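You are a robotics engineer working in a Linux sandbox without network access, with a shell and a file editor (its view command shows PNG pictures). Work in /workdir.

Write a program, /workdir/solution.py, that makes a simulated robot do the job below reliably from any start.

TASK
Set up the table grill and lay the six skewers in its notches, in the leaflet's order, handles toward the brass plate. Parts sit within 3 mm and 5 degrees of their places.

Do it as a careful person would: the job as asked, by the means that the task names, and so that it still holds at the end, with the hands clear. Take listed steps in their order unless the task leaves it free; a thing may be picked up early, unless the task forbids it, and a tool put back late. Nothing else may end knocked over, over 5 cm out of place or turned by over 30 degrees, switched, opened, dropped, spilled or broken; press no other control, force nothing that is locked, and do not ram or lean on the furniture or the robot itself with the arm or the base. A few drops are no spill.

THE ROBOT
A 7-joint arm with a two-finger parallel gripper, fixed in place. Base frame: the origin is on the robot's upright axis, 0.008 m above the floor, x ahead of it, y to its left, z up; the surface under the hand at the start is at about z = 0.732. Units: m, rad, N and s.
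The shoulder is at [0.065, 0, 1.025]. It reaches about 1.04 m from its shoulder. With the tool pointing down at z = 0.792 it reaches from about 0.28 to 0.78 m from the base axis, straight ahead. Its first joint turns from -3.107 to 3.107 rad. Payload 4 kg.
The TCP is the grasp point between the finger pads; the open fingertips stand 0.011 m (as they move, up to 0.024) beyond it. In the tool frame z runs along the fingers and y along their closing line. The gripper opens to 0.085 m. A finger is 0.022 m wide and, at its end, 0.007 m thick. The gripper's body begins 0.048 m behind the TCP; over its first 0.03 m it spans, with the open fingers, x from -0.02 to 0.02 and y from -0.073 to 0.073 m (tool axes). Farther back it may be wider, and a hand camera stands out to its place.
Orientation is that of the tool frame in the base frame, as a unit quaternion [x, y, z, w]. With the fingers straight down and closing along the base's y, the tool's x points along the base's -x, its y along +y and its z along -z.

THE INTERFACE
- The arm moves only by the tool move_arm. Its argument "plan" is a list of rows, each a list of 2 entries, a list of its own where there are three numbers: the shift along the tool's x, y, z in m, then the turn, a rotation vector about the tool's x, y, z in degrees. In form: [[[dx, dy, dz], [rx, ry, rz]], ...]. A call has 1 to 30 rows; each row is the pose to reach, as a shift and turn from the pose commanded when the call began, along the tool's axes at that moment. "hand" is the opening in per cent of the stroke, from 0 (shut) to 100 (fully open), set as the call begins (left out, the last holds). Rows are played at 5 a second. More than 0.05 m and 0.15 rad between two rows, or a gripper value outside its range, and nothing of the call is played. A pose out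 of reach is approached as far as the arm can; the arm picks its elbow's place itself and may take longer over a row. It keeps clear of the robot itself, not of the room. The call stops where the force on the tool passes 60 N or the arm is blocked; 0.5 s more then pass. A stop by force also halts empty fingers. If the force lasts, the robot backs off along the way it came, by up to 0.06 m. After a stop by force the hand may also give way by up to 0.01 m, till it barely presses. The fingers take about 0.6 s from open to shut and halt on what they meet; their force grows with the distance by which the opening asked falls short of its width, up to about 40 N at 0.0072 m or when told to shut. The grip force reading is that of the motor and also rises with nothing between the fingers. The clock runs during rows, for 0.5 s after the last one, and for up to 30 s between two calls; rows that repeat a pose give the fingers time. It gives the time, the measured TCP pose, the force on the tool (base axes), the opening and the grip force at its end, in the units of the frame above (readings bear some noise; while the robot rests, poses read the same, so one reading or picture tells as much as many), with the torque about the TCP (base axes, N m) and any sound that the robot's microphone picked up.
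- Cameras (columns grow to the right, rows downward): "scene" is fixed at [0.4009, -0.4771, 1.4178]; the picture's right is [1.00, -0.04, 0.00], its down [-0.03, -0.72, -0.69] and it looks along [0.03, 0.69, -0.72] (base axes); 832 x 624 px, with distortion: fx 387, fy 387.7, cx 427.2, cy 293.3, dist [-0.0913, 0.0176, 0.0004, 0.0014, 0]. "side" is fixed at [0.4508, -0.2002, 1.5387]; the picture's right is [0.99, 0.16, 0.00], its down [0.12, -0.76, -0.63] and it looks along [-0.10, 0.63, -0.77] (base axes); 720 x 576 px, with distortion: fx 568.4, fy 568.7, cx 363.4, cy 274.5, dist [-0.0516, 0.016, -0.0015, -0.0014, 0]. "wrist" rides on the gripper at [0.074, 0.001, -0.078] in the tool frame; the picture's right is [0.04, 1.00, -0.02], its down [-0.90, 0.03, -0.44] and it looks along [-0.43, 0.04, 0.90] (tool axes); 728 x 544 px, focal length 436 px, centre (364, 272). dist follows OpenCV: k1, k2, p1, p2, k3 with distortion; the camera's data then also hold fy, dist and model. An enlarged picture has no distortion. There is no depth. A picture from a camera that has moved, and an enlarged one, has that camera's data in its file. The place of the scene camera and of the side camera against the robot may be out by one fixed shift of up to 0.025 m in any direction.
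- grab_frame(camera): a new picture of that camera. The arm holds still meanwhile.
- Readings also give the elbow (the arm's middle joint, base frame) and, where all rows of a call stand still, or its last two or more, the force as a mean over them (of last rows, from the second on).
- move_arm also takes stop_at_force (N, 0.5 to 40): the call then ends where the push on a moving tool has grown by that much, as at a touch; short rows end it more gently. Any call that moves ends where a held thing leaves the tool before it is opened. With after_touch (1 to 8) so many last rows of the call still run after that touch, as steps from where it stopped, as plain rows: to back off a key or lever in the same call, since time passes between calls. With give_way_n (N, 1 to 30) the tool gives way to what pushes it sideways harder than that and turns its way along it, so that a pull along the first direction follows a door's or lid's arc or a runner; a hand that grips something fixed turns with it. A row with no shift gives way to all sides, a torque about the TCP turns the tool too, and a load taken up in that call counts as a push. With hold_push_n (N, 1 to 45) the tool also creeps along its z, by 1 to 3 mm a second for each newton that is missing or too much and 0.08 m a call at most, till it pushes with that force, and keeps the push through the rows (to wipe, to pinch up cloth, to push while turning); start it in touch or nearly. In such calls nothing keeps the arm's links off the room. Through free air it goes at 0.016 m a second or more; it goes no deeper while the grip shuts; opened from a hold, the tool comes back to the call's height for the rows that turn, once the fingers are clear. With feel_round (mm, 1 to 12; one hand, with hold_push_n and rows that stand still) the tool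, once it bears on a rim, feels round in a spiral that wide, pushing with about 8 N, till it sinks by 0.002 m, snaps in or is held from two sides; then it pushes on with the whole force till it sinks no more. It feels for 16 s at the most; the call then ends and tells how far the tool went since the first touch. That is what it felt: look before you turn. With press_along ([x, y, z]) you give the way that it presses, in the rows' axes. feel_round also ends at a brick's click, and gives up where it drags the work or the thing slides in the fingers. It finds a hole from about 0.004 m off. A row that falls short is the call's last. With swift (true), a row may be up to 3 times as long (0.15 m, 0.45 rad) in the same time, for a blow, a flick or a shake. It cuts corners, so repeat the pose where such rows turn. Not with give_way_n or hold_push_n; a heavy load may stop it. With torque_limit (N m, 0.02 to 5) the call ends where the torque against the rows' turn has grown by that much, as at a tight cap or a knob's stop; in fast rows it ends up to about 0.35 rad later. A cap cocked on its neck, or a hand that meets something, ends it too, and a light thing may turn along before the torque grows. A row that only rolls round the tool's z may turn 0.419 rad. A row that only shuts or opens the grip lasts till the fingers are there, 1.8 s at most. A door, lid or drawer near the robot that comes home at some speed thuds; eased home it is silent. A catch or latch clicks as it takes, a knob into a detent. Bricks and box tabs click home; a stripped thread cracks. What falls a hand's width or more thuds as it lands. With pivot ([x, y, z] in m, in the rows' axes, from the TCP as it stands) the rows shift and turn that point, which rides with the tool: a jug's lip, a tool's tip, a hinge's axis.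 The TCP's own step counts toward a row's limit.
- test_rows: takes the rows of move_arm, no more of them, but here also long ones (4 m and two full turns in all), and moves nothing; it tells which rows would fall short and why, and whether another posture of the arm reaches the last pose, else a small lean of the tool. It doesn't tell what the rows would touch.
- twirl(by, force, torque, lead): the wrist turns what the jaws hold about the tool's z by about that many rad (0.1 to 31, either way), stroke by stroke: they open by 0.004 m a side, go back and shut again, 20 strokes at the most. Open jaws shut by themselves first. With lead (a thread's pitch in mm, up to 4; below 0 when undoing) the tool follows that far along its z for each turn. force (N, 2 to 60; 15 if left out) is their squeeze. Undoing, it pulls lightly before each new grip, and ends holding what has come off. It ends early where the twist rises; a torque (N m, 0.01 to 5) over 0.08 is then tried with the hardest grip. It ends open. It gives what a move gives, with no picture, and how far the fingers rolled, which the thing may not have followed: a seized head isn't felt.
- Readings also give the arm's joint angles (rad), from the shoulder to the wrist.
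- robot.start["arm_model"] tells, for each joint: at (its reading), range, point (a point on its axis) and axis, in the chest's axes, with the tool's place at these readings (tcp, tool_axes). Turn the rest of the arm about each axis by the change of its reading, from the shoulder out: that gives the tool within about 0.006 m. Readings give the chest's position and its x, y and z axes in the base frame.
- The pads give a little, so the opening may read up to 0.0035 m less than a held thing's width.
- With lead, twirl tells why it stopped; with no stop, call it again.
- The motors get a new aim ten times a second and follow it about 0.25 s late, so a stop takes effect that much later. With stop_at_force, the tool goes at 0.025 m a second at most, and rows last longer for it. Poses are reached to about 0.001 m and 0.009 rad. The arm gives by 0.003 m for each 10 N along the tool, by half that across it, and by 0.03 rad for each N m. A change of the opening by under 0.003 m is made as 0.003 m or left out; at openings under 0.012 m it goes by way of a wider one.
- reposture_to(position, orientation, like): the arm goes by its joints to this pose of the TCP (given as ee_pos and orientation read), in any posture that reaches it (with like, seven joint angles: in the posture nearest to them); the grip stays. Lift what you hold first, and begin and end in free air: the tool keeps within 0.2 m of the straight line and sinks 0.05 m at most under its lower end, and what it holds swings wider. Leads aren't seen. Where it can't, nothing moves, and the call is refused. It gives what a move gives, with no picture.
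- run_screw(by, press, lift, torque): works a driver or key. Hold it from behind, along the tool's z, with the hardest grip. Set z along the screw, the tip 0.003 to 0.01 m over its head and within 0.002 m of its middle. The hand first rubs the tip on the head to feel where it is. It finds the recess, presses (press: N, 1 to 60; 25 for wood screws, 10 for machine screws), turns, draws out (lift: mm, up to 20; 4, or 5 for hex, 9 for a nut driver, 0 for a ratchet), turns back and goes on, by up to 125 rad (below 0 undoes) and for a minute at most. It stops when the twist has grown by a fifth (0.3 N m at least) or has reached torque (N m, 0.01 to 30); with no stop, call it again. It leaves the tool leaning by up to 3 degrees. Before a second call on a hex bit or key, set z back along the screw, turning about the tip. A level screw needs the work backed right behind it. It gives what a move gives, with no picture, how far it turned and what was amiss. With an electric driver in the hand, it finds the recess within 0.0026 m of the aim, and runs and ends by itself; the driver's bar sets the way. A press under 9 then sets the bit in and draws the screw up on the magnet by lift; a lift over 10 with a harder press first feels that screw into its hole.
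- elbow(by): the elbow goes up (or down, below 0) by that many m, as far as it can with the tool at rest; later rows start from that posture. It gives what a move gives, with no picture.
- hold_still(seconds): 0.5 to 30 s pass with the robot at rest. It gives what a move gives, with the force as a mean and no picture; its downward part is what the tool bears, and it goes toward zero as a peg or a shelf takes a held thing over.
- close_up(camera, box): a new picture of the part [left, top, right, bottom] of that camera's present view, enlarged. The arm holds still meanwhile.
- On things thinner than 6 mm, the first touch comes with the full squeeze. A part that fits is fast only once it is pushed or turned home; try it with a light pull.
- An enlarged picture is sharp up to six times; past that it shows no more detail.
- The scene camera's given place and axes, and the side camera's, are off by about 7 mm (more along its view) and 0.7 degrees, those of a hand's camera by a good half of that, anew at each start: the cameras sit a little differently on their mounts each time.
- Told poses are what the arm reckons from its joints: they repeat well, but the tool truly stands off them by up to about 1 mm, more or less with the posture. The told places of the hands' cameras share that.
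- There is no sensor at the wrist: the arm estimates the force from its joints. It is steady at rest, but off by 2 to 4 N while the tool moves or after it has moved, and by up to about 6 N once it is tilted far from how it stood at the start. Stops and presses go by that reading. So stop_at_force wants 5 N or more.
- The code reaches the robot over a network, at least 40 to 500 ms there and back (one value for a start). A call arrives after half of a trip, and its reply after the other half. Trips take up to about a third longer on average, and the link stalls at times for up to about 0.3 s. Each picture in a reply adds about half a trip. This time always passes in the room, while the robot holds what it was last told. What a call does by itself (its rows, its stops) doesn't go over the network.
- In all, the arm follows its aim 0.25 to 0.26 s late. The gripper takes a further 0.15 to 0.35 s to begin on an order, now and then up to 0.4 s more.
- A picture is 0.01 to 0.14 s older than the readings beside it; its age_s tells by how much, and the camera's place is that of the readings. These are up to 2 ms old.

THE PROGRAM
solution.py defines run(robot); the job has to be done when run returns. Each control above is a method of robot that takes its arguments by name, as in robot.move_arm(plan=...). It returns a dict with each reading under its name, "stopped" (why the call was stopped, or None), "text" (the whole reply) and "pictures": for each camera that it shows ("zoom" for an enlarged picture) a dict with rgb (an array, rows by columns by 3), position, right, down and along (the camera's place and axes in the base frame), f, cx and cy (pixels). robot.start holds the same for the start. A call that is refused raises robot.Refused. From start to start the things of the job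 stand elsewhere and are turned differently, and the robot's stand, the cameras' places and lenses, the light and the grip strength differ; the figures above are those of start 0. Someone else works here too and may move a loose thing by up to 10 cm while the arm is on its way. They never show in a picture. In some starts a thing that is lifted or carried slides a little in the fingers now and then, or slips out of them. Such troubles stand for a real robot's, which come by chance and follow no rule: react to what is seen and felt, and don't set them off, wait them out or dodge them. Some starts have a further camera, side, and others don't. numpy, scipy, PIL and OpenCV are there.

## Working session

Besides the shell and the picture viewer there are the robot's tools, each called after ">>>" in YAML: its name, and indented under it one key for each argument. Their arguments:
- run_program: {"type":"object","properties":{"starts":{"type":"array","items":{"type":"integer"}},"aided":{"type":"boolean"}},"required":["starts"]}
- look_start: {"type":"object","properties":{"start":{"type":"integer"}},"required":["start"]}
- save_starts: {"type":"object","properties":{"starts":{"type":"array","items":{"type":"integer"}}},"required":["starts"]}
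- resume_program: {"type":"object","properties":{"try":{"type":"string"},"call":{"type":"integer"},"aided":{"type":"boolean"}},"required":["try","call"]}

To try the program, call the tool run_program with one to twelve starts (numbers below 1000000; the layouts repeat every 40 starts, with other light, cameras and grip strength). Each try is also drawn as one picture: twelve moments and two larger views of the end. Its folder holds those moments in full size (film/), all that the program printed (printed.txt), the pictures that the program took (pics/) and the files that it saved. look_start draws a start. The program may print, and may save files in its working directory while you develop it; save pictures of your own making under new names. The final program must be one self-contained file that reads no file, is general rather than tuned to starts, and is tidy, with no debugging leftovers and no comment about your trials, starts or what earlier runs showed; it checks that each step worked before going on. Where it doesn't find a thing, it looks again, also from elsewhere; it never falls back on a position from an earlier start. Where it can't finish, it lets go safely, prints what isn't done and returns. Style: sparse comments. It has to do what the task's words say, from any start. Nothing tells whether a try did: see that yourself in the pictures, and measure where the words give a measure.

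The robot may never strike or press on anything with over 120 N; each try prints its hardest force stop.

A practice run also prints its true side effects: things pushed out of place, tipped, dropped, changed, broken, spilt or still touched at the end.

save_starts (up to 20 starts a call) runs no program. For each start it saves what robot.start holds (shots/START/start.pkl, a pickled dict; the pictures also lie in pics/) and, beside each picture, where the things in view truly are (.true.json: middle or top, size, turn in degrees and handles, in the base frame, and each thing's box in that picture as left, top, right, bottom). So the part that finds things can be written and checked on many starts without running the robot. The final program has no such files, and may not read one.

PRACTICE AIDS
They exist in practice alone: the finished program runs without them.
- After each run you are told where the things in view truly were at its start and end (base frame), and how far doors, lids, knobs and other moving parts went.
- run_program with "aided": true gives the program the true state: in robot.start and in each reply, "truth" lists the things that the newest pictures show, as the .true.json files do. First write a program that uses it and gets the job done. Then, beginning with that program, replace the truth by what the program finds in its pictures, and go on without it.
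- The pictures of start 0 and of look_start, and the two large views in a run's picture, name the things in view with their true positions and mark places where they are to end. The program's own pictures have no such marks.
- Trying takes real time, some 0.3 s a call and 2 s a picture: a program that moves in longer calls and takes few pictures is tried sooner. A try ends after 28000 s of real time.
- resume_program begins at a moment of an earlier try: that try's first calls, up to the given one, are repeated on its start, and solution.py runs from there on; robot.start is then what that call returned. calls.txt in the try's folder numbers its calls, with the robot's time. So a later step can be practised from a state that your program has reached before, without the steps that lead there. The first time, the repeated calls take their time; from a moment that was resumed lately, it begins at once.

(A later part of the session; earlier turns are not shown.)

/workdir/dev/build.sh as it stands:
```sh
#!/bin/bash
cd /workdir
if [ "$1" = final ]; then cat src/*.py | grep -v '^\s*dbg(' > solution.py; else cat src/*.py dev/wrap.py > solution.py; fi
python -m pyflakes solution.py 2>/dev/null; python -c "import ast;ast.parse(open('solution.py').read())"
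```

```bash
cd /workdir && cat src/50_scene.py src/60_grasp.py
```

```text
# ---------------------------------------------------------------- what stands where

USUAL_TABLE = 0.735
CLEAR = 0.135
SIZES = (0.89, 0.93, 0.97, 1.01, 1.05)
SURE = {"grill": 0.55, "basket": 0.75, "rail": 0.72, "skewer": 0.55}
SWEEP = ((0.5, 0), (0.68, 24), (0.5, 28), (0.5, 54), (0.3, 38), (0.3, 0),
         (0.3, -38), (0.5, -54), (0.5, -28), (0.68, -24))
RESTING_HEIGHTS = {BASKET: (0,), RAIL: (0,), FALLEN_RAIL: (7,), SKEWER: (PLATE_FLOOR + FOOD_R, FOOD_R)}


def fit_plane(points):
    """The leaning plane that holds most of the points; x is level, z points up and out."""
    trios = points[np.random.default_rng(0).integers(len(points), size=(3, 3000))]
    normals = unit(np.cross(trios[1] - trios[0], trios[2] - trios[0]))
    near = np.abs(normals @ points.T - (normals * trios[0]).sum(1)[:, None]) < 2 * MM
    points = points[near[np.argmax(near.sum(1) * (np.abs(np.abs(normals[:, 2]) - 0.5) < 0.4))]]
    normal = np.linalg.svd(points - points.mean(0))[2][2]
    normal *= np.sign(normal[2])
    level, plane = unit(np.cross(UP, normal)), frame(points.mean(0))
    plane[:3, :3] = np.c_[level, np.cross(normal, level), normal]
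    return plane


def coincide(a, b):
    return a.shape.name == b.shape.name and min(a.distance(b.place), b.distance(a.place)) < 3 * MM


def look_alike(views, a, b):
    """Whether two parts would make much the same picture in one of these views."""
    sights = [a.place + np.outer(np.linspace(-0.5, 0.5, 80), a.place - view.pose[:3, 3]) for view in views]
    in_line = b.distance(np.vstack(sights)).min() < 3 * MM and abs(a.pose[:3, 0] @ b.pose[:3, 0]) > 0.85
    return coincide(a, b) or (a.kind == b.kind and in_line)


def distinct(things, same=coincide):
    """Of things that are one and the same, keep the best seen."""
    kept = []
    for thing in sorted(things, key=lambda t: -t.support * t.seen):
        if not any(same(thing, other) for other in kept):
            kept.append(thing)
    return kept


def freedom(shape, shift, turn):
    """Leeway in every way that shows in a shape's outline."""
    return shift, shift, shift, turn if shape is BASKET else 0, turn, turn, 0


class Scene:
    """The grill's frame has the brass plate on its -y side. A loose part without support is only a guess."""

    def __init__(self, arm):
        self.arm, self.table, self.loose, self.placed, self.slack = arm, USUAL_TABLE, [], {}, 0.0
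        self.grill = self.leaflet = self.palette = self.scale = None

    def obstacles(self, but=None):
        parts = [thing for thing in self.loose if thing.support and thing is not but]
        return [self.grill, self.leaflet, *self.placed.values(), *parts]

    def go(self, target, above=0.03, load=np.zeros((0, 3))):
        """Travel over the things on the table and round the leaflet, with a load of points in tool axes."""
        arm, points = self.arm, np.vstack([hand_points(STROKE), load])
        widest = arm.polar(self.grill.place)[0] + (0.02 if self.leaflet else -0.08) if self.grill else 0.5
        for _ in range(3):
            for radius in np.linspace(max(widest, 0.36), max(widest - 0.16, 0.36), 5):
                route = arm.route(target, self.table + CLEAR + above, radius)
                room = [self.leaflet.distance(apply(pose, points)).min() if self.leaflet else 1 for pose in route]
                if min(room) >= min(0.035, room[0], room[-1]):
                    break
            stopped = arm.play(route)
            if not stopped or apart(arm.pose, target)[0] < 5 * MM and apart(arm.pose, target)[1] < 3 * DEG:
                return
            if "out of reach" not in stopped and "left the tool" not in stopped:
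                break
            widest -= 0.05
        raise Trouble("the arm was stopped on its way")

    def look(self, tool):
        self.go(tool)
        if self.arm.opening < 0.9 * STROKE:
            self.arm.grip(STROKE)
        return self.arm.look()

    def look_from(self, eye, orientation):
        return self.look(self.arm.with_camera_at(eye, orientation))

    def look_twice(self, point, yaw, height):
        """Two views down on a point, from either side of a line with this yaw."""
        arm = self.arm
        radius, azimuth = arm.polar(point)
        lean = np.interp(radius, (0.32, 0.46), (0, 22 * DEG))
        orientation = frame(turn=UP * wrap(4 * (yaw - azimuth)) / 4) @ arm.facing(point, 0, lean)
        sight = (orientation @ arm.mount)[:3, 2]
        middle = arm.with_camera_at(point + height * sight / sight[2], orientation)
        tools = [frame(side * 0.06 * heading(yaw + np.pi / 2)) @ middle for side in (1, -1)]
        shift = max(((arm.within_reach(tool, 0.012) - tool)[:3, 3] for tool in tools), key=np.linalg.norm)
        return [self.look(frame(shift) @ tool) for tool in sorted(tools, key=lambda t: apart(t, arm.pose)[0])]

    def overview(self, azimuth, radius):
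        eye = np.array([*(self.arm.shoulder + radius * heading(azimuth))[:2], self.table + 0.52])
        return self.look_from(eye, self.arm.facing(eye, 0, 26 * DEG))

    def find_grill(self, shift):
        here, views, found = self.arm.polar(self.arm.pose[:3, 3])[1], [], []
        for azimuth in sorted(np.arange(-40, 111, 30) * DEG, key=lambda a: abs(a - here) + 0.6 * abs(a - 0.6)):
            view = self.overview(azimuth + 5 * shift, 0.5 - shift)
            views.append(view)
            self.palette = Palette(views, self.table)
            guesses = search(view, self.palette, GRILL, frame([*view.pose[:2, 3], self.table]), SIZES, 3)
            found += [fit([view], guess, (20, 20, 0, 0, 0, 10, 3)) for guess in guesses]
            self.grill = best_seen(thing for thing in found if thing.seen > 0.4)
            dbg('grill', [(round(g.support, 2), round(f.support, 2), round(f.seen, 2)) for g, f in zip(guesses, found[-3:])])
            if self.grill and self.grill.support > 0.78 and self.grill.seen > 0.6:
                break
        if not self.grill or self.grill.support < SURE["grill"]:
            raise Trouble("the grill was not found")

    def survey(self):
        """Find and measure the grill, looking again from elsewhere if need be; gives the leaflet's order."""
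        for shift in ((0, 0, 0), (0.02, 0.02, 0.04), (-0.03, -0.03, 0.02)):
            try:
                self.find_grill(shift[2])
                return self.measure(np.array(shift))
            except Trouble as trouble:
                print(f"Looking again: {trouble}.")
        raise Trouble("the grill and its leaflet could not be made out")

    def measure(self, shift):
        """Look at the grill from all round, to calibrate the camera and to read the leaflet."""
        arm, centre = self.arm, self.grill.place + shift
        radius, azimuth = arm.polar(centre)
        out, left = heading(azimuth), heading(azimuth + np.pi / 2)
        if self.grill.pose[:3, 1] @ out < 0:
            self.grill.pose = self.grill.pose @ HALF_TURN
        front = -self.grill.pose[:3, 1]
        askew = wrap(yaw_of(self.grill.pose) + np.pi / 2 - azimuth)
        side = -1 if askew > 0 else 1
        wide = [self.overview(azimuth + turn * DEG, radius - 0.04) for turn in (30, 0, -30)]
        stations = [(-90, 0, -0.1 * side * left + 0.33 * UP), (0, 12, 0.05 * out + 0.30 * UP),
                    (90, 0, 0.1 * side * left + 0.33 * UP), (130, 15, -0.1 * out + 0.16 * side * left + 0.36 * UP),
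                    (165, 12, -0.04 * out - 0.08 * left + 0.37 * UP), (165, 22, -0.14 * out + 0.04 * left + 0.31 * UP),
                    (min(165, 180 - abs(askew) / DEG), 5, 0.22 * front + 0.28 * UP)]
        near = [self.look_from(centre + offset, arm.facing(centre + offset, side * twist * DEG, lean * DEG))
                for twist, lean, offset in stations]
        arm.correction, points = calibrate(wide + near)
        self.palette = Palette(wide, self.table)
        guesses = [guess for rise in (-0.012, 0, 0.012, 0.024)
                   for guess in search(near[1], self.palette, GRILL, raised(self.grill.pose, rise), SIZES, 1, 0.22,
                                       yaws=np.arange(-4, 5, 2) * DEG)]
        fits = [fit(wide + near[:3], guess, (20, 20, 20, 0, 0, 10, 5), 6 * MM) for guess in guesses]
        self.grill = fit(near, max(fits, key=lambda t: t.support), (5, 5, 5, 0, 0, 2, 2), 2 * MM)
        self.table, self.scale = self.grill.place[2], self.grill.scale
        dbg('calib', len(points), (arm.correction * 1e3).round(1), [round(f.support, 2) for f in fits], chk(self.grill))
        if self.grill.support < SURE["grill"]:
            raise Trouble("the grill could not be measured")
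        if not self.brass_in_front(near[-1]):
            self.grill.pose = self.grill.pose @ HALF_TURN
        self.loose = distinct(t for view in wide for shape in (BASKET, RAIL, SKEWER) for t in self.spot(view, shape))
        dbg('loose', *[chk(t) for t in self.loose], sep='\n      ')
        return self.read_leaflet(near[3:], points)

    def brass_in_front(self, view):
        spots = self.grill.point([(x, -57, z) for x in range(-30, 31, 3) for z in range(30, 66, 3)])
        colour = sample(cv2.blur(view.tones, (3, 3)), view.project(spots)) - self.palette.white
        dbg('brass', np.mean(colour[:, 2] > 0.3), view.shows(spots).mean(), np.percentile(colour[:, 2], [10, 50, 75, 90]).round(2))
        return np.mean(colour[:, 2] > 0.3) > 0.15

    def read_leaflet(self, views, points):
        gap = self.grill.distance(points)
        points = points[(points[:, 2] > self.table + 0.015) & (gap > 0.02) & (gap < 0.45)]
        if len(points) < 12:
            raise Trouble("the leaflet was not found")
        plane = fit_plane(points)
        guesses = [guess for view in views for guess in search(view, self.palette, LEAFLET, plane,
                                                               np.arange(0.34, 0.48, 0.008), 1, 0.35, 1.2 * MM, [0])]
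        self.leaflet = max((fit(views, guess, (9, 9, 1, 0, 0, 2, 3), 2 * MM) for guess in guesses),
                           key=lambda t: t.support * t.seen)
        foods = [self.leaflet.point(FOOD_SPOTS[:, [1, 0, 2]] * [1, 1, 0] + [x, 0, 0]) for x in NOTCHES]
        votes = [[kind for view in views if (kind := self.palette.food(view, spots, PRINTED_HUES, 0.4))]
                 for spots in foods]
        dbg('leaflet', [round(g.support, 2) for g in guesses], self.leaflet.support, self.leaflet.scale, [''.join(k[0] for k in r) for r in votes])
        if not all(votes) or self.leaflet.support < 0.6:
            raise Trouble("the leaflet could not be read")
        return [max(kinds, key=kinds.count) for kinds in votes]

    def level(self, point, millimetres, yaw=0.0):
        return frame([*point[:2], self.table + millimetres * MM * self.scale], UP * yaw)

    def kind_of(self, views, thing):
        if thing.shape is not SKEWER:
            return thing.kind
        spots = thing.point(FOOD_SPOTS)
        kinds = {self.palette.food(view, spots, HUES, 0.58) for view in views if view.shows(spots).mean() > 0.3}
        return kinds.pop() if len(kinds) == 1 else None

    def is_there(self, views, thing, slack=0.0):
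        return (thing.support > SURE[thing.shape.name] - slack and thing.seen > 0.7
                and thing.kind and thing.kind == self.kind_of(views, thing))

    def candidates(self, view, shape, height, radius):
        guesses = search(view, self.palette, shape, self.level(view.pose[:3, 3], height), [self.scale],
                         10 if shape is SKEWER else 5, radius)
        for guess in guesses:
            guess.kind = self.kind_of([view], guess)
        return guesses

    def spot(self, view, shape, radius=0.6):
        """The parts of this shape that a view shows lying on the table or on a plate."""
        fits = [fit([view], guess, FLAT) for guess in self.candidates(view, shape, RESTING_HEIGHTS[shape][0], radius)
                if guess.kind and (guess.support > 0.4 or shape is not SKEWER)]
        return distinct(thing for thing in fits if self.is_loose([view], thing))

    def refine(self, views, guess):
        """Fit a part as resting level on the table or a plate or, where that fits clearly worse, freely in space."""
        free = fit_lengthwise(views, guess, freedom(guess.shape, 5, 3))
        rests = [self.level(free.place, height, yaw_of(free.pose)) for height in RESTING_HEIGHTS[free.shape]]
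        options = [fit(views, free.at(pose), FLAT) for pose in rests if apart(pose, free.pose)[0] < 0.02] + [free]
        if free.shape is SKEWER:
            free.pose = free.pose @ frame(turn=(-np.arctan2(*free.pose[2, 1:3]), 0, 0))
        return next(option for option in options if option.support > max(t.support for t in options) - 0.06)

    def is_loose(self, views, thing):
        """Whether these views show a part that is clear of the table and the grill's walls, and not a placed one."""
        return (self.is_there(views, thing, self.slack) and self.grill.distance(thing.place) > -3 * MM
                and np.vstack(thing.boxes())[:, 2].min() > self.table - 6 * MM
                and not any(look_alike(views, thing, other) for other in self.placed.values()))

    def seek(self, views, kind, hints=()):
        """The loose parts of this kind that both views show, however they lie."""
        found, eye = list(hints), views[0].pose[:3, 3]
        for shape in {"basket": [BASKET], "rail": [RAIL, FALLEN_RAIL]}.get(kind, [SKEWER]):
            lowest = RESTING_HEIGHTS[shape][-1]
            for height in (lowest, lowest + 40, lowest + 80):
                for guess in [g for g in self.candidates(views[0], shape, height, 0.35) if g.kind == kind][:3]:
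                    found.append(self.refine(views, guess))
                    if found[-1].support < SURE[shape.name] + 0.15:
                        rises = np.outer(np.linspace(-0.03, 0.03, 7), unit(eye - guess.place))
                        wide = hunt(views, self.palette, [guess.at(frame(rise) @ guess.pose @ turn) for rise in rises
                                                          for turn in (frame(), HALF_TURN)],
                                    np.multiply(freedom(shape, 5, 5), (2, 1, 1, 3, 4, 1, 0)))
                        found.append(self.refine(views, wide))
        found = distinct((t for t in found if self.is_loose(views, t)), functools.partial(look_alike, views))
        dbg('seek', *[chk(t) for t in found], sep='\n      ')
        glimpsed = [thing for thing in found if not all(view.shows(thing.place[None])[0] for view in views)]
        for thing in glimpsed:
            if not any(look_alike(views, thing, other) for other in self.loose):
                self.suspect(thing)
        return [thing for thing in found if thing not in glimpsed]

    def note(self, found):
        self.loose = found + [t for t in self.loose if not any(coincide(t, other) for other in found)]

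    def suspect(self, thing):
        """Note that a part may lie somewhere below this place."""
        below = self.level(thing.place, RESTING_HEIGHTS[thing.shape][0], yaw_of(thing.pose))
        if all(other.support or other.kind != thing.kind or apart(other.pose, below)[0] > 0.1 for other in self.loose):
            self.loose.append(Thing(thing.shape, below, thing.scale, kind=thing.kind))

    def examine(self, guess):
        """Look closely where a loose part should be, and note what is there; gives the part if it lies as thought."""
        self.loose.remove(guess)
        middle = guess.point((-25 if guess.shape is SKEWER else 0, 0, 0))
        short, height = (0, 0.27) if guess.support else (0.06, 0.38)
        views = self.look_twice(middle - short * heading(self.arm.polar(middle)[1]), yaw_of(guess.pose), height)
        if guess.shape is not BASKET:
            self.note(self.spot(views[0], SKEWER if guess.shape is SKEWER else RAIL, 0.3))
        thing = self.refine(views, guess)
        dbg('examine', chk(thing))
        plain = self.is_loose(views, thing) and thing.support > SURE[thing.shape.name] + 0.12
        found = [thing] if plain else self.seek(views, guess.kind, [thing])
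        self.note(found)
        if guess.support and not found:
            self.suspect(guess)
        return next((thing for thing in found if guess.support and np.linalg.norm(thing.place - guess.place) < 0.03
                     and abs(thing.pose[:3, 0] @ guess.pose[:3, 0]) > 0.9), None)

    def find(self, kind, near):
        """Yield the loose parts of this kind, the nearest to a point first; then search the whole table for more."""
        offered = []
        for sweep in (None, *SWEEP):
            if sweep:
                azimuth = self.arm.polar(self.grill.place)[1] + sweep[1] * DEG
                point = self.level(self.arm.shoulder + sweep[0] * heading(azimuth), 0)[:3, 3]
                views = self.look_twice(point, azimuth, 0.38)
                self.note(self.seek(views, kind) or self.seek(views[::-1], kind))
            for _ in range(6):
                guesses = [t for t in self.loose if t.kind == kind and not any(coincide(t, other) for other in offered)]
                guesses.sort(key=lambda t: np.linalg.norm(t.place - near) * bool(t.support))
                if guesses and (thing := self.examine(guesses[0])):
                    offered.append(thing)
                    yield thing
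        self.slack = 0.08

    def look_at_grill(self):
        """Two views down on the grill, which is followed if it has been moved."""
        for height in (0.28, 0.4, 0.28):
            views = self.look_twice(self.grill.point((0, -25, RIM)), yaw_of(self.grill.pose) + np.pi / 2, height)
            grill = fit(views, self.grill, (3, 3, 0, 0, 0, 1, 0))
            dbg('grill', chk(grill))
            if grill.support > 0.65:
                self.grill = grill
                return views
            guesses = search(views[0], self.palette, self.grill.shape, self.grill.pose, [self.scale], 3, 0.3,
                             yaws=np.arange(-60, 61, 3) * DEG)
            grill = best_seen([grill] + [fit(views, guess, FLAT) for guess in guesses])
            if grill.support > SURE["grill"]:
                self.grill = grill
        if grill.support < SURE["grill"]:
            raise Trouble("the grill is not to be seen")
        return views


# ---------------------------------------------------------------- choosing a grasp

# The fingers close along a part's y and reach down to a floor. In its own mm and degrees, best choices first.
Grip = namedtuple("Grip", "width middle floors spots plays leans rolls tilts")
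LEANS = range(-24, 25, 6)
GRIPS = {BASKET: Grip(14, 36, (30,), (0,), (22,), LEANS, (0,), [(0, 0, 0)]),
         RAIL: Grip(14, 10, (4, 12), either_way(40), (20, 8), LEANS, either_way(8, 16),
                    [(angle, 0, 0) for angle in either_way(1.5, 3, 4, 5, 6)]),
         FALLEN_RAIL: Grip(26, 2, (-3, 0), either_way(40), (20, 8), LEANS, (0,),
                           [(angle, 0, 0) for angle in either_way(5)]),
         SKEWER: Grip(2 * FOOD_R, 0, (-7.5, -4), (-14, -20, -8, -26, -2), (8, 4.5), range(-42, 43, 6),
                      either_way(7, 14), [(0, angle, 0) for angle in either_way(3, 6)])}
CORNER_GRIP = Grip(29, 13, (-6.5,), (0,), (9,), (0,), (50, -50), [(angle, 0, 0) for angle in either_way(4, 8, 12)[1:]])
HANDLE_GRIP = Grip(2 * HANDLE_R, 0, (-6, -3), (-92, -110), (12, 7), range(-36, 37, 6), either_way(7, 14), [])

# The tool's pose in the part's frame: as the fingers close, and once the part has lined up with their pads.
Grasp = namedtuple("Grasp", "cost hold settled pivot width opening grip")
IMPOSSIBLE, CRAMPED = 100, 30


@functools.lru_cache(None)
def hand_points(opening):
    """Points on the fingers, the gripper's body and the camera, in tool axes."""
    points = [a + (b - a) * share for hull in finger_hulls(opening)
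              for a, b in itertools.combinations(hull, 2) for share in np.linspace(0, 1, 5)]
    points += [radius * heading(a * DEG) + z * UP for a in range(0, 360, 45)
               for radius, z in ((0.042, -0.09), (0.05, -0.16), (0.055, -0.24), (0.06, -0.32))]
    points += itertools.product((-0.075, 0.1), (-0.045, 0, 0.045), (-0.07, -0.13))
    return np.unique(np.round(points, 4), axis=0)


def grasps(thing, grip, variant):
    """All ways to apply a grip. Each variant prefers another floor and spot."""
    size = MM * thing.scale
    width = grip.width * size
    best_floor = np.take(grip.floors, variant, mode="wrap")
    best_spot = np.take(grip.spots[:3], variant // 2, mode="wrap")
    for yaw, floor, spot, lean, roll in itertools.product((0, 180), grip.floors, grip.spots, grip.leans, grip.rolls):
        pivot = np.array([spot, 0, grip.middle]) * size
        hold = frame(pivot, (0, lean * DEG, 0)) @ frame(turn=UP * yaw * DEG) @ DOWN
        rolled = frame(turn=(roll * DEG, 0, 0), pivot=pivot)
        corners = apply(rolled @ hold, [(x, y, fingertip(width)) for x in (-0.011, 0.011)
                                        for y in (-width / 2 - 2 * MM, width / 2 + 2 * MM)])
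        hold = drawn_back(hold, (corners[:, 2].min() - floor * size) / (rolled @ hold)[2, 2])
        cost = (lean / 30) ** 2 + (abs(roll) - abs(grip.rolls[0])) / 4 + abs(spot - best_spot) / 8
        cost += 3 * (floor != best_floor) + 5 * (spot not in grip.spots[:3])
        for narrowed, play in enumerate(grip.plays):
            yield Grasp(cost + narrowed, rolled @ hold, rolled @ hold if grip is CORNER_GRIP else hold,
                        pivot, width, width + play * MM, grip)


def strain(arm, tool):
    """What a tool pose costs for want of reach and of play in the wrist, and for its slant."""
    spare = min(arm.spare_reach(tool), np.linalg.norm(arm.wrist(tool) - arm.shoulder) - FOLDED)
    if spare < 0:
        return IMPOSSIBLE
    return (np.interp(spare, (0, 0.004, 0.02), (5, 1.5, 0)) + 8 * (1 + tool[2, 2])
            + np.interp(abs(arm.twist(tool)) / DEG, (0, 160, 172, 180), (0, 0.3, 3, 8)))


def crowding(tool, opening, obstacles):
    """What a tool pose costs for want of room."""
    points = apply(tool, hand_points(opening))
    room = min(thing.distance(points).min() for thing in obstacles)
    return np.interp(room, (-0.006, -0.002, 0, 0.002, 0.006), (IMPOSSIBLE, CRAMPED, 10, 4, 0))


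def choose_tilt(arm, grasp, goal, entry, obstacles):
    """The cost of setting a part down at a goal, and the tool's pose for it: tilted a little where reach is short."""
    best = IMPOSSIBLE, None
    for tilt in grasp.grip.tilts:
        tool = goal @ frame(turn=np.multiply(tilt, DEG), pivot=grasp.pivot) @ grasp.settled
        cost = np.linalg.norm(tilt) * (0.4 if grasp.grip is CORNER_GRIP else 3)
        if cost < best[0]:
            cost += strain(arm, raised(tool, entry + 4 * MM))
        if cost < best[0]:
            cost += crowding(tool, grasp.opening, obstacles)
        if cost < best[0]:
            best = cost, tool
    return best


def choose_grasp(scene, thing, grip, goals=(), entry=0.0, variant=0):
    """The best grasp, if any, for taking a part and setting it down at one of some goals, and that goal."""
    arm, obstacles = scene.arm, scene.obstacles(but=thing)
    ground = np.clip(np.vstack(thing.boxes())[:, 2].min() + MM, scene.table, scene.table + PLATE_RIM * MM * scene.scale)
    options = [(grasp.cost + max(strain(arm, drawn_back(thing.pose @ grasp.hold, back)) for back in (0, 0.01)), grasp)
               for grasp in grasps(thing, grip, variant)]
    least, best = IMPOSSIBLE, (None, None)
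    for cost, grasp in sorted(options, key=lambda option: option[0]):
        tool = thing.pose @ grasp.hold
        if cost >= least or apply(tool, hand_points(grasp.opening))[:, 2].min() < ground - MM:
            continue
        cost += crowding(tool, grasp.opening, obstacles)
        for goal in goals or [None]:
            total = cost + (choose_tilt(arm, grasp, goal, entry, obstacles)[0] if goals and cost < least else 0)
            if total < least:
                least, best = total, (grasp._replace(cost=total), goal)
    dbg('grasp', *(['cost %.1f yaw %d' % (least, round(split(best[0].hold)[0] / DEG)), (np.arcsin(best[0].hold[:2, 2]) / DEG).round(), (best[0].hold[:3, 3] * 1e3).round(), round(best[0].opening * 1e3)] if best[0] else []))
    return best
```

```bash
cd /workdir && cat src/65_transfer.py src/70_job.py; cat dev/wrap.py
```

```text
# ---------------------------------------------------------------- moving one part

IN_HAND = {"skewer": (0.5, 0.5, 1, 0, 1, 0.7, 0), "basket": (3, 1, 2, 0.3, 3, 1, 0), "rail": (3, 1, 3, 0.3, 3, 1, 0)}
SLID_SKEWER = (1, 0.5, 2, 0, 3, 0.7, 0)
STILL_THERE = {"skewer": 0.42, "basket": 0.45, "rail": 0.6}
NUDGES = ((0, 0), (0, 0), (1.2, 0), (-1.2, 0), (0, 1.2), (0, -1.2))


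class Transfer:
    """Once taken, the held part has its pose in tool axes. The goal is in the grill's frame."""

    def __init__(self, scene, thing, grasp, goal=None, entry=0.0):
        self.scene, self.arm, self.thing, self.grasp = scene, scene.arm, thing, grasp
        self.goal, self.entry, self.held = goal, entry, None

    def still_there(self):
        seen = fit([self.arm.look()], self.thing, (1, 1, 0, 0, 0, 0.5, 0), 3 * MM)
        dbg('still there', chk(seen))
        if seen.support < STILL_THERE[seen.shape.name]:
            raise Trouble("it is no longer where it was seen")

    def approach(self):
        arm, target = self.arm, self.thing.pose @ self.grasp.hold
        arm.grip(self.grasp.opening)
        self.scene.go(arm.within_reach(drawn_back(target, 0.04)))
        self.still_there()
        if arm.move(target, 4 * MM, stop_at_force=7) and apart(arm.pose, target)[0] > 2.5 * MM:
            raise Trouble("the fingers met something")
        self.still_there()

    def pinch(self):
        """Food bears a few newtons only, so the fingers close just far enough to touch it."""
        for less in np.geomspace(0.9, 4.5, 10):
            self.arm.grip(self.grasp.width - less * MM)
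            squeeze = self.arm.steady_squeeze()
            dbg('pinch', less, self.arm.opening, squeeze)
            if squeeze > 0.6:
                return
            self.arm.release(self.grasp.opening)
        raise Trouble("the fingers closed on nothing")

    def take(self):
        arm, thing, grasp = self.arm, self.thing, self.grasp
        self.approach()
        if thing.shape is SKEWER:
            self.pinch()
        else:
            arm.grip(0)
        off = (inverse(arm.pose) @ thing.pose @ grasp.hold)[:3, 3]
        dbg('width', arm.opening, arm.squeeze, (off * 1e3).round(1))
        if abs(arm.opening - grasp.width) > 5 * MM:
            raise Trouble("the fingers did not close on it")
        arm.held_width, self.held = arm.opening, thing.at(frame(off * [1, 0, 1]) @ inverse(grasp.settled))

    def inspect(self):
        """See how the part sits in the fingers now; gives the view with the part blanked out."""
        view, pivot, name = self.arm.look(), self.grasp.pivot, self.held.shape.name
        guess = self.held.at(view.tool @ self.held.pose)
        seen = fit([view], guess, IN_HAND[name], 2.5 * MM, pivot)
        leeway, margin = (SLID_SKEWER, 0.1) if name == "skewer" else (IN_HAND[name], 0.02)
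        slides = [frame(-UP * drop * MM, (0, pitch * DEG, 0), pivot)
                  for drop in range(-3, 16, 3) for pitch in either_way(6, 12, 18)]
        slid = best_seen(fit([view], guess.at(guess.pose @ slide), leeway, 2.5 * MM, pivot) for slide in slides)
        if slid.support > seen.support + margin:
            dbg('SLID', round(seen.support, 2), round(slid.support, 2))
            seen = slid
        dbg('in hand', (apply(inverse(guess.pose) @ seen.pose, pivot) * 1e3 - pivot * 1e3).round(1), (turn_of(inverse(guess.pose) @ seen.pose) / DEG).round(1), chk(seen), self.arm.squeeze)
        if seen.support > 0.4:
            self.held = seen.at(inverse(view.tool) @ seen.pose)
        for box in seen.boxes():
            view.hide(box)
        return view

    def seated(self):
        """The tool's pose that seats the part as it is held now."""
        grasp = self.grasp._replace(settled=inverse(self.held.pose))
        tool = choose_tilt(self.arm, grasp, self.scene.grill.pose @ self.goal, self.entry, self.scene.obstacles())[1]
        if tool is None:
            raise Trouble("it cannot be set down as it is held")
        return tool

    def ends(self):
        return self.held.point([(x, 0, 0) for x in self.held.shape.solids[0, :, 0] / MM])

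    def bring(self):
        """Carry the part over the grill, and check both there."""
        arm, scene = self.arm, self.scene
        arm.move(arm.within_reach(raised(arm.aim, 0.03)), 0.01)
        hover, load = raised(self.seated(), self.entry + 0.07), np.vstack(self.held.boxes())
        if self.grasp.grip is GRIPS[RAIL]:
            hover[:3, 3] += (scene.grill.place - hover[:3, 3] + 0.07 * hover[:3, 0]) * [1, 1, 0] + 0.02 * UP
        hanging = max(-(load @ tool[2, :3]).min() for tool in (arm.pose, hover))
        scene.go(arm.within_reach(hover), hanging, load)
        grill = fit([self.inspect()], scene.grill, (1, 1, 0, 0, 0, 0.4, 0), 2 * MM)
        dbg('check grill', chk(grill))
        if grill.seen > 0.1 and grill.support < 0.4:
            raise Trouble("the grill is no longer where it was seen")
        if grill.seen > 0.35:
            scene.grill = grill

    def lower(self, nudge):
        """Lower the part into its place; tells whether it went all the way."""
        arm, entry = self.arm, self.entry
        arm.move(arm.within_reach(raised(self.seated(), entry + 0.03)), 0.025)
        arm.move(arm.within_reach(raised(self.seated(), entry + 0.008)), 0.012)
        self.inspect()
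        target = frame(self.scene.grill.pose[:3, :2] @ nudge * MM) @ self.seated()
        above, due = arm.within_reach(raised(target, entry + 3 * MM)), apply(target, self.ends())
        arm.move(above, 0.006)
        arm.settle(above, self.ends(), 0.5 * MM)
        arm.move(raised(arm.aim, -entry - 3.5 * MM), 2.5 * MM, stop_at_force=8)
        dbg('down', ((apply(arm.pose, self.ends()) - due) @ self.scene.grill.pose[:3, :3] * 1e3).round(1).tolist(), 'slant %.0f' % (np.arccos(-target[2, 2]) / DEG))
        if self.grasp.grip is GRIPS[RAIL]:
            self.inspect()
        dbg('gap %.1f' % ((apply(arm.pose, self.ends()) - due)[:, 2].max() * 1e3))
        if (apply(arm.pose, self.ends()) - due)[:, 2].max() < 5 * MM:
            return True
        arm.move(arm.within_reach(raised(arm.aim, entry + 0.008)), 0.006)
        return False

    def put_back(self):
        arm, target = self.arm, self.thing.pose @ inverse(self.held.pose)
        self.scene.go(arm.within_reach(raised(target, 0.06)), 0.08)
        arm.move(arm.within_reach(raised(target, 0.03)))
        arm.move(target, 3 * MM, stop_at_force=8)

    def let_go(self):
        self.arm.release(self.grasp.opening)
        self.arm.move(self.arm.within_reach(drawn_back(self.arm.aim, 0.035)), 0.012)

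    def carry(self):
        """Whatever happens, the hand ends empty and the part's likely whereabouts are noted."""
        scene, thing = self.scene, self.thing
        try:
            self.take()
            scene.loose.remove(thing)
            self.bring()
            if not any(self.lower(nudge) for nudge in NUDGES):
                raise Trouble("it did not go into its place")
            scene.note([thing.at(scene.grill.pose @ self.goal)])
        except Trouble:
            if self.arm.held_width:
                scene.note([thing])
                self.put_back()
            elif self.held:
                scene.suspect(thing.at(self.arm.pose @ self.held.pose))
                scene.suspect(thing)
            raise
        finally:
            self.let_go()

    def slide(self, distance):
        """Shift the part sideways where it lies; the fingers stand loosely round it and turn to take up their play."""
        shift = frame(heading(yaw_of(self.thing.pose) + np.pi / 2) * distance)
        turn = frame(turn=UP * np.sign(distance) * 12 * DEG, pivot=apply(self.thing.pose, self.grasp.pivot))
        try:
            self.approach()
            self.arm.grip(self.grasp.width + 2 * MM)
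            self.arm.move(self.arm.within_reach(shift @ turn @ self.arm.aim), 3 * MM, stop_at_force=6)
            self.thing.pose = shift @ self.thing.pose
        finally:
            self.let_go()


# ---------------------------------------------------------------- the job

SEATED = {BASKET: (4, 4, 3, 2, 2, 2, 0), RAIL: (4, 4, 4, 0, 2, 2, 0), SKEWER: (4, 4, 0, 0, 0, 2, 0)}


class Slot:
    """A place on the grill, in its mm, and the height from which a part has to enter it straight."""

    def __init__(self, name, shape, kind, place, yaw, entry):
        self.name, self.shape, self.kind = name, shape, kind
        self.place, self.yaw, self.entry = np.array(place), yaw, entry
        self.tries = self.mishaps = 0

    def due(self, grill):
        pose = grill.pose @ frame(self.place * MM * grill.scale, UP * self.yaw * DEG)
        return Thing(self.shape, pose, grill.scale, kind=self.kind)


class Job:
    MOST_TRIES = 14

    def __init__(self, robot):
        self.arm = Arm(robot)
        self.scene = Scene(self.arm)
        self.slots, self.far_side = [], 1

    def prepare(self):
        self.arm.unfold()
        order, grill = self.scene.survey(), self.scene.grill
        self.far_side = np.sign(grill.pose[:3, 1] @ heading(self.arm.polar(grill.place)[1]))
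        self.slots = [Slot(f"basket {i + 1}", BASKET, "basket", (x, 0, FLOOR), 90, RIM - FLOOR)
                      for i, x in enumerate((-BAY_X, BAY_X))]
        self.slots += [Slot(f"rail {i + 1}", RAIL, "rail", (0, self.far_side * y, RIM), 0, PIN_TOP - RIM)
                       for i, y in enumerate((PIN_Y, -PIN_Y))]
        self.slots += [Slot(f"skewer {i + 1} ({kind})", SKEWER, kind, (NOTCHES[i], 0, RIM + NOTCH_FLOOR + ROD_R), 90,
                            RAIL_TOP - NOTCH_FLOOR) for i, kind in enumerate(order)]

    def make_room(self, thing):
        """Slide a skewer by its handle away from what lies against its food; tells whether that can be done."""
        scene, obstacles = self.scene, self.scene.obstacles(but=thing)

        def room(shift):
            points = thing.point([(x, shift, 0) for x in range(-120, 80, 10)])
            return min(other.distance(points).min() for other in obstacles)

        shifts = [side * far for side in (1, -1) for far in (10, 15, 20, 25, 30)
                  if min(room(side * near) for near in range(5, far + 1, 5)) > room(0)]
        grasp = choose_grasp(scene, thing, HANDLE_GRIP)[0]
        if not shifts or not grasp or thing.place[2] > scene.table + 0.025:
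            return False
        Transfer(scene, thing, grasp).slide(max(shifts, key=room) * MM)
        return True

    def stage(self, thing, slot):
        """The grip and place for a part's next move: a fallen rail is laid on the baskets' tabs and stood up there."""
        if thing.shape is not FALLEN_RAIL:
            return GRIPS[thing.shape], slot
        lying = Slot("tabs", FALLEN_RAIL, "rail", (0, 0, FLOOR + TAB_TOP + 7), 90 + 90 * self.far_side, 5)
        shift, turn = apart(thing.pose, lying.due(self.scene.grill).pose)
        if shift > 10 * MM or turn > 10 * DEG:
            return GRIPS[FALLEN_RAIL], lying
        thing.shape, thing.pose = RAIL, thing.pose @ frame((0, -13 * MM * thing.scale, 0), (-np.pi / 2, 0, 0))
        return CORNER_GRIP, Slot("tabs", RAIL, "rail", (0, 0, FLOOR + TAB_TOP), 0, 5)

    def fill(self, slot):
        """Make one move toward filling a slot."""
        scene = self.scene
        for thing in scene.find(slot.kind, slot.due(scene.grill).place):
            dbg('==', slot.name, 'FALLEN' * (thing.shape is FALLEN_RAIL), chk(thing))
            grip, place = self.stage(thing, slot)
            due, entry = place.due(scene.grill).pose, place.entry * MM * scene.scale
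            goals = [due @ frame(turn=UP * turn * DEG) for turn in range(0, 360, thing.shape.turns)]
            grasp, goal = choose_grasp(scene, thing, grip, goals, entry, max(slot.mishaps - 2, 0))
            cramped = not grasp or grasp.cost > CRAMPED and slot.tries < 4
            if thing.shape is SKEWER and cramped and self.make_room(thing):
                return
            if grasp:
                Transfer(scene, thing, grasp, inverse(scene.grill.pose) @ goal, entry).carry()
                return
        slot.tries += self.MOST_TRIES // 2
        raise Trouble("no such part was found that the hand can take")

    def expect_rails(self):
        """Give the grill's shape the rails that have been set on it."""
        scene = self.scene
        scene.grill.shape = grill_shape([
            slot.place[1] for slot in self.slots if slot.shape is RAIL
            and (slot in scene.placed or any(coincide(thing, slot.due(scene.grill)) for thing in scene.loose))])

    def review(self, shape):
        """Look which of the slots for this shape hold their parts true."""
        scene = self.scene
        self.expect_rails()
        views = scene.look_at_grill()
        scene.placed = {slot: slot.due(scene.grill) for slot in scene.placed}
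        for slot in (slot for slot in self.slots if slot.shape is shape and slot.tries):
            due = slot.due(scene.grill)
            part = fit_lengthwise(views, due, SEATED[shape])
            error, there = inverse(due.pose) @ part.pose, scene.is_there(views, part, 0.1)
            limit = 2.7 if slot in scene.placed or slot.tries > 2 else 2.0
            dbg('review', slot.name, (error[:3, 3] * 1e3).round(1), (turn_of(error) / DEG).round(1), chk(part))
            if (there and np.hypot(*error[:2, 3]) < limit * MM and abs(error[2, 3]) < 4 * MM
                    and np.linalg.norm(turn_of(error)) < (1.5 if shape is RAIL else 3.5) * DEG):
                scene.placed[slot] = due
                scene.loose = [thing for thing in scene.loose if not coincide(thing, due)]
            elif scene.placed.pop(slot, None) or there:
                dbg('NOT IN PLACE', slot.name)
                scene.note([part if there else due])

    def open_slots(self):
        return [slot for slot in self.slots if slot not in self.scene.placed]

    def work(self):
        for shape in (BASKET, RAIL, SKEWER):
            while todo := [s for s in self.open_slots() if s.shape is shape and s.tries < self.MOST_TRIES]:
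                slot = todo[0]
                slot.tries += 1
                try:
                    self.fill(slot)
                except Trouble as trouble:
                    print(f"{slot.name}: {trouble}.")
                    slot.mishaps += 1
                    dbg('TROUBLE', trouble)
                self.review(shape)
            if any(slot.shape is shape for slot in self.open_slots()):
                raise Trouble(f"not every {shape.name} could be placed")


def run(robot):
    job = Job(robot)
    try:
        job.prepare()
        job.work()
        print("The grill is set up and the six skewers lie in its notches.")
    except Trouble as trouble:
        undone = ", ".join(slot.name for slot in job.open_slots()) if job.slots else "the whole job"
        print(f"Stopped: {trouble}. Not done: {undone or 'the last check'}.")
    with contextlib.suppress(Trouble):
        job.arm.move(job.arm.within_reach(raised(job.arm.aim, 0.06)))


# ---- dev wrapper
import pickle as _pickle, time as _time, sys as _sys
_run = run
def truth_things(T,k=None):
    out=[]
    for t in T or []:
        n=t['name']
        sh=GRILL if n=='table grill' else BASKET if 'basket' in n else RAIL if 'rail' in n else SKEWER if 'skewer' in n else None
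        if sh is None: continue
        if sh is SKEWER: P=frame(t['centre'],UP*(t['yaw']+90+180*(t['tilt']>90))*DEG)@frame((0.0255*k,0,0))
        else: P=frame([*t['centre'][:2],t['foot_top_z'][0]],UP*(t['yaw']+90*(sh is BASKET))*DEG)
        out.append(Thing(sh,P,k,kind=n.split()[0] if sh is SKEWER else None));out[-1].tilt=t['tilt'];out[-1].raw=t
    return out
def chk(a):
    s = '%s s%.2f v%.2f' % (a.kind, a.support, a.seen)
    T = [t for t in truth_things(_L.truth, _L.k or 1) if t.shape.name == a.shape.name] 
    T += [t for t in _L.old if t.shape.name == a.shape.name and all(np.linalg.norm(u.place - a.place) > 0.03 for u in T)]
    if not T: return s + ' @%s' % np.r_[a.place * 1e3, yaw_of(a.pose) / DEG].round(1)
    t = min(T, key=lambda t: np.linalg.norm(t.place - a.place))
    d = inverse(t.pose) @ a.pose; y = wrap(yaw_of(d) * 360 / a.shape.turns) * a.shape.turns / 360
    return s + ' err%s%s%s' % (np.r_[d[:3, 3] * 1e3, y / DEG].round(1), ' tilt%d' % t.tilt if t.tilt else '', '' if t.kind == a.kind else ' WRONG KIND')
class _Log:
    def __init__(s, robot):
        s._r = robot; s.start = robot.start; s.Refused = robot.Refused; s.log = []; s.n = 0; s.truth = s.k = None; s.old = []; s.lines = []
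        s._add('start', {}, robot.start)
    def _add(s, name, kw, r):
        f = _sys._getframe(2); st = []
        while f and f.f_code.co_name != 'run': st.append(f.f_code.co_name); f = f.f_back
        e = {k: v for k, v in r.items() if k != 'pictures'}
        e['pictures'] = {k: {a: b for a, b in v.items() if a != 'rgb'} for k, v in r.get('pictures', {}).items()}
        s.log.append(dict(name=name, kw=kw, reply=e, stack=[x for x in st[::-1] if x[0] != '<'], n=s.n, t=_time.time()))
        if r.get('truth'):
            s.truth = r['truth']
            for t in s.truth:
                if t['name'] == 'table grill' and not s.k: s.k = t['size'][0] / 0.3
            if s.n < 35 and s.k and e['pictures']: s.old += truth_things(s.truth, s.k)
        if r.get('stopped'): s.lines.append('[%d] STOP %s %s' % (s.n, r['stopped'][:70], s.log[-1]['stack'][-4:]))
        for l in r.get('text', '').split('\n'):
            if 'sound' in l or 'heard' in l: s.lines.append('[%d] SOUND %s' % (s.n, l[:200]))
    def __getattr__(s, name):
        def call(**kw):
            s.n += 1
            try: r = getattr(s._r, name)(**kw)
            except s.Refused as e: s.n -= 1; dbg('REFUSED', name, e); raise
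            s._add(name, kw, r); return r
        return call
def dbg(*a, sep=' '): _L.lines.append(('[%d] ' % _L.n + sep.join(map(str, a))).replace('np.float64', ''))
def run(robot):
    global _L
    _L = _Log(robot); t = _time.time(); c = _time.process_time()
    np.set_printoptions(suppress=True, linewidth=200)
    _cal = calibrate
    def _save(views):
        r = _cal(views); np.save('corr.npy', r[0]); return r
    globals()['calibrate'] = _save
    try: _run(_L)
    finally:
        _pickle.dump(_L.log, open('log.pkl', 'wb'))
        open('dbg.txt', 'w').write('\n'.join(_L.lines) + '\n')
        print('real %.0f s, cpu %.0f s, %d calls' % (_time.time() - t, _time.process_time() - c, _L.n))
```

```bash
cd /workdir && dev/build.sh final && wc -l solution.py && grep -n "dbg\|chk(\|truth\|pickle\|open(" solution.py; python -m pycodestyle --max-line-length=120 solution.py 2>&1 | head; awk 'length>120' solution.py | head; grep -n "#" solution.py; cp solution.py old/final_028.py
```

```text
1508 solution.py
python3.13: No module named pycodestyle
24:# ---------------------------------------------------------------- poses (4 x 4 matrices)
82:# ---------------------------------------------------------------- the parts, in mm at nominal size
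229:# ---------------------------------------------------------------- pictures
232:# A correction holds the camera's shift, turn and change of focal length, and the zeros of joints 2 to 6.
385:# ---------------------------------------------------------------- fitting a shape to the edges in pictures
427:        # Glare on metal spreads: the true edge is where the brightness itself, not its log, changes fastest.
460:# ---------------------------------------------------------------- searching a picture for a shape
602:# ---------------------------------------------------------------- the arm
812:# ---------------------------------------------------------------- what stands where
1117:# ---------------------------------------------------------------- choosing a grasp
1119:# The fingers close along a part's y and reach down to a floor. In its own mm and degrees, best choices first.
1132:# The tool's pose in the part's frame: as the fingers close, and once the part has lined up with their pads.
1218:# ---------------------------------------------------------------- moving one part
1374:# ---------------------------------------------------------------- the job
```

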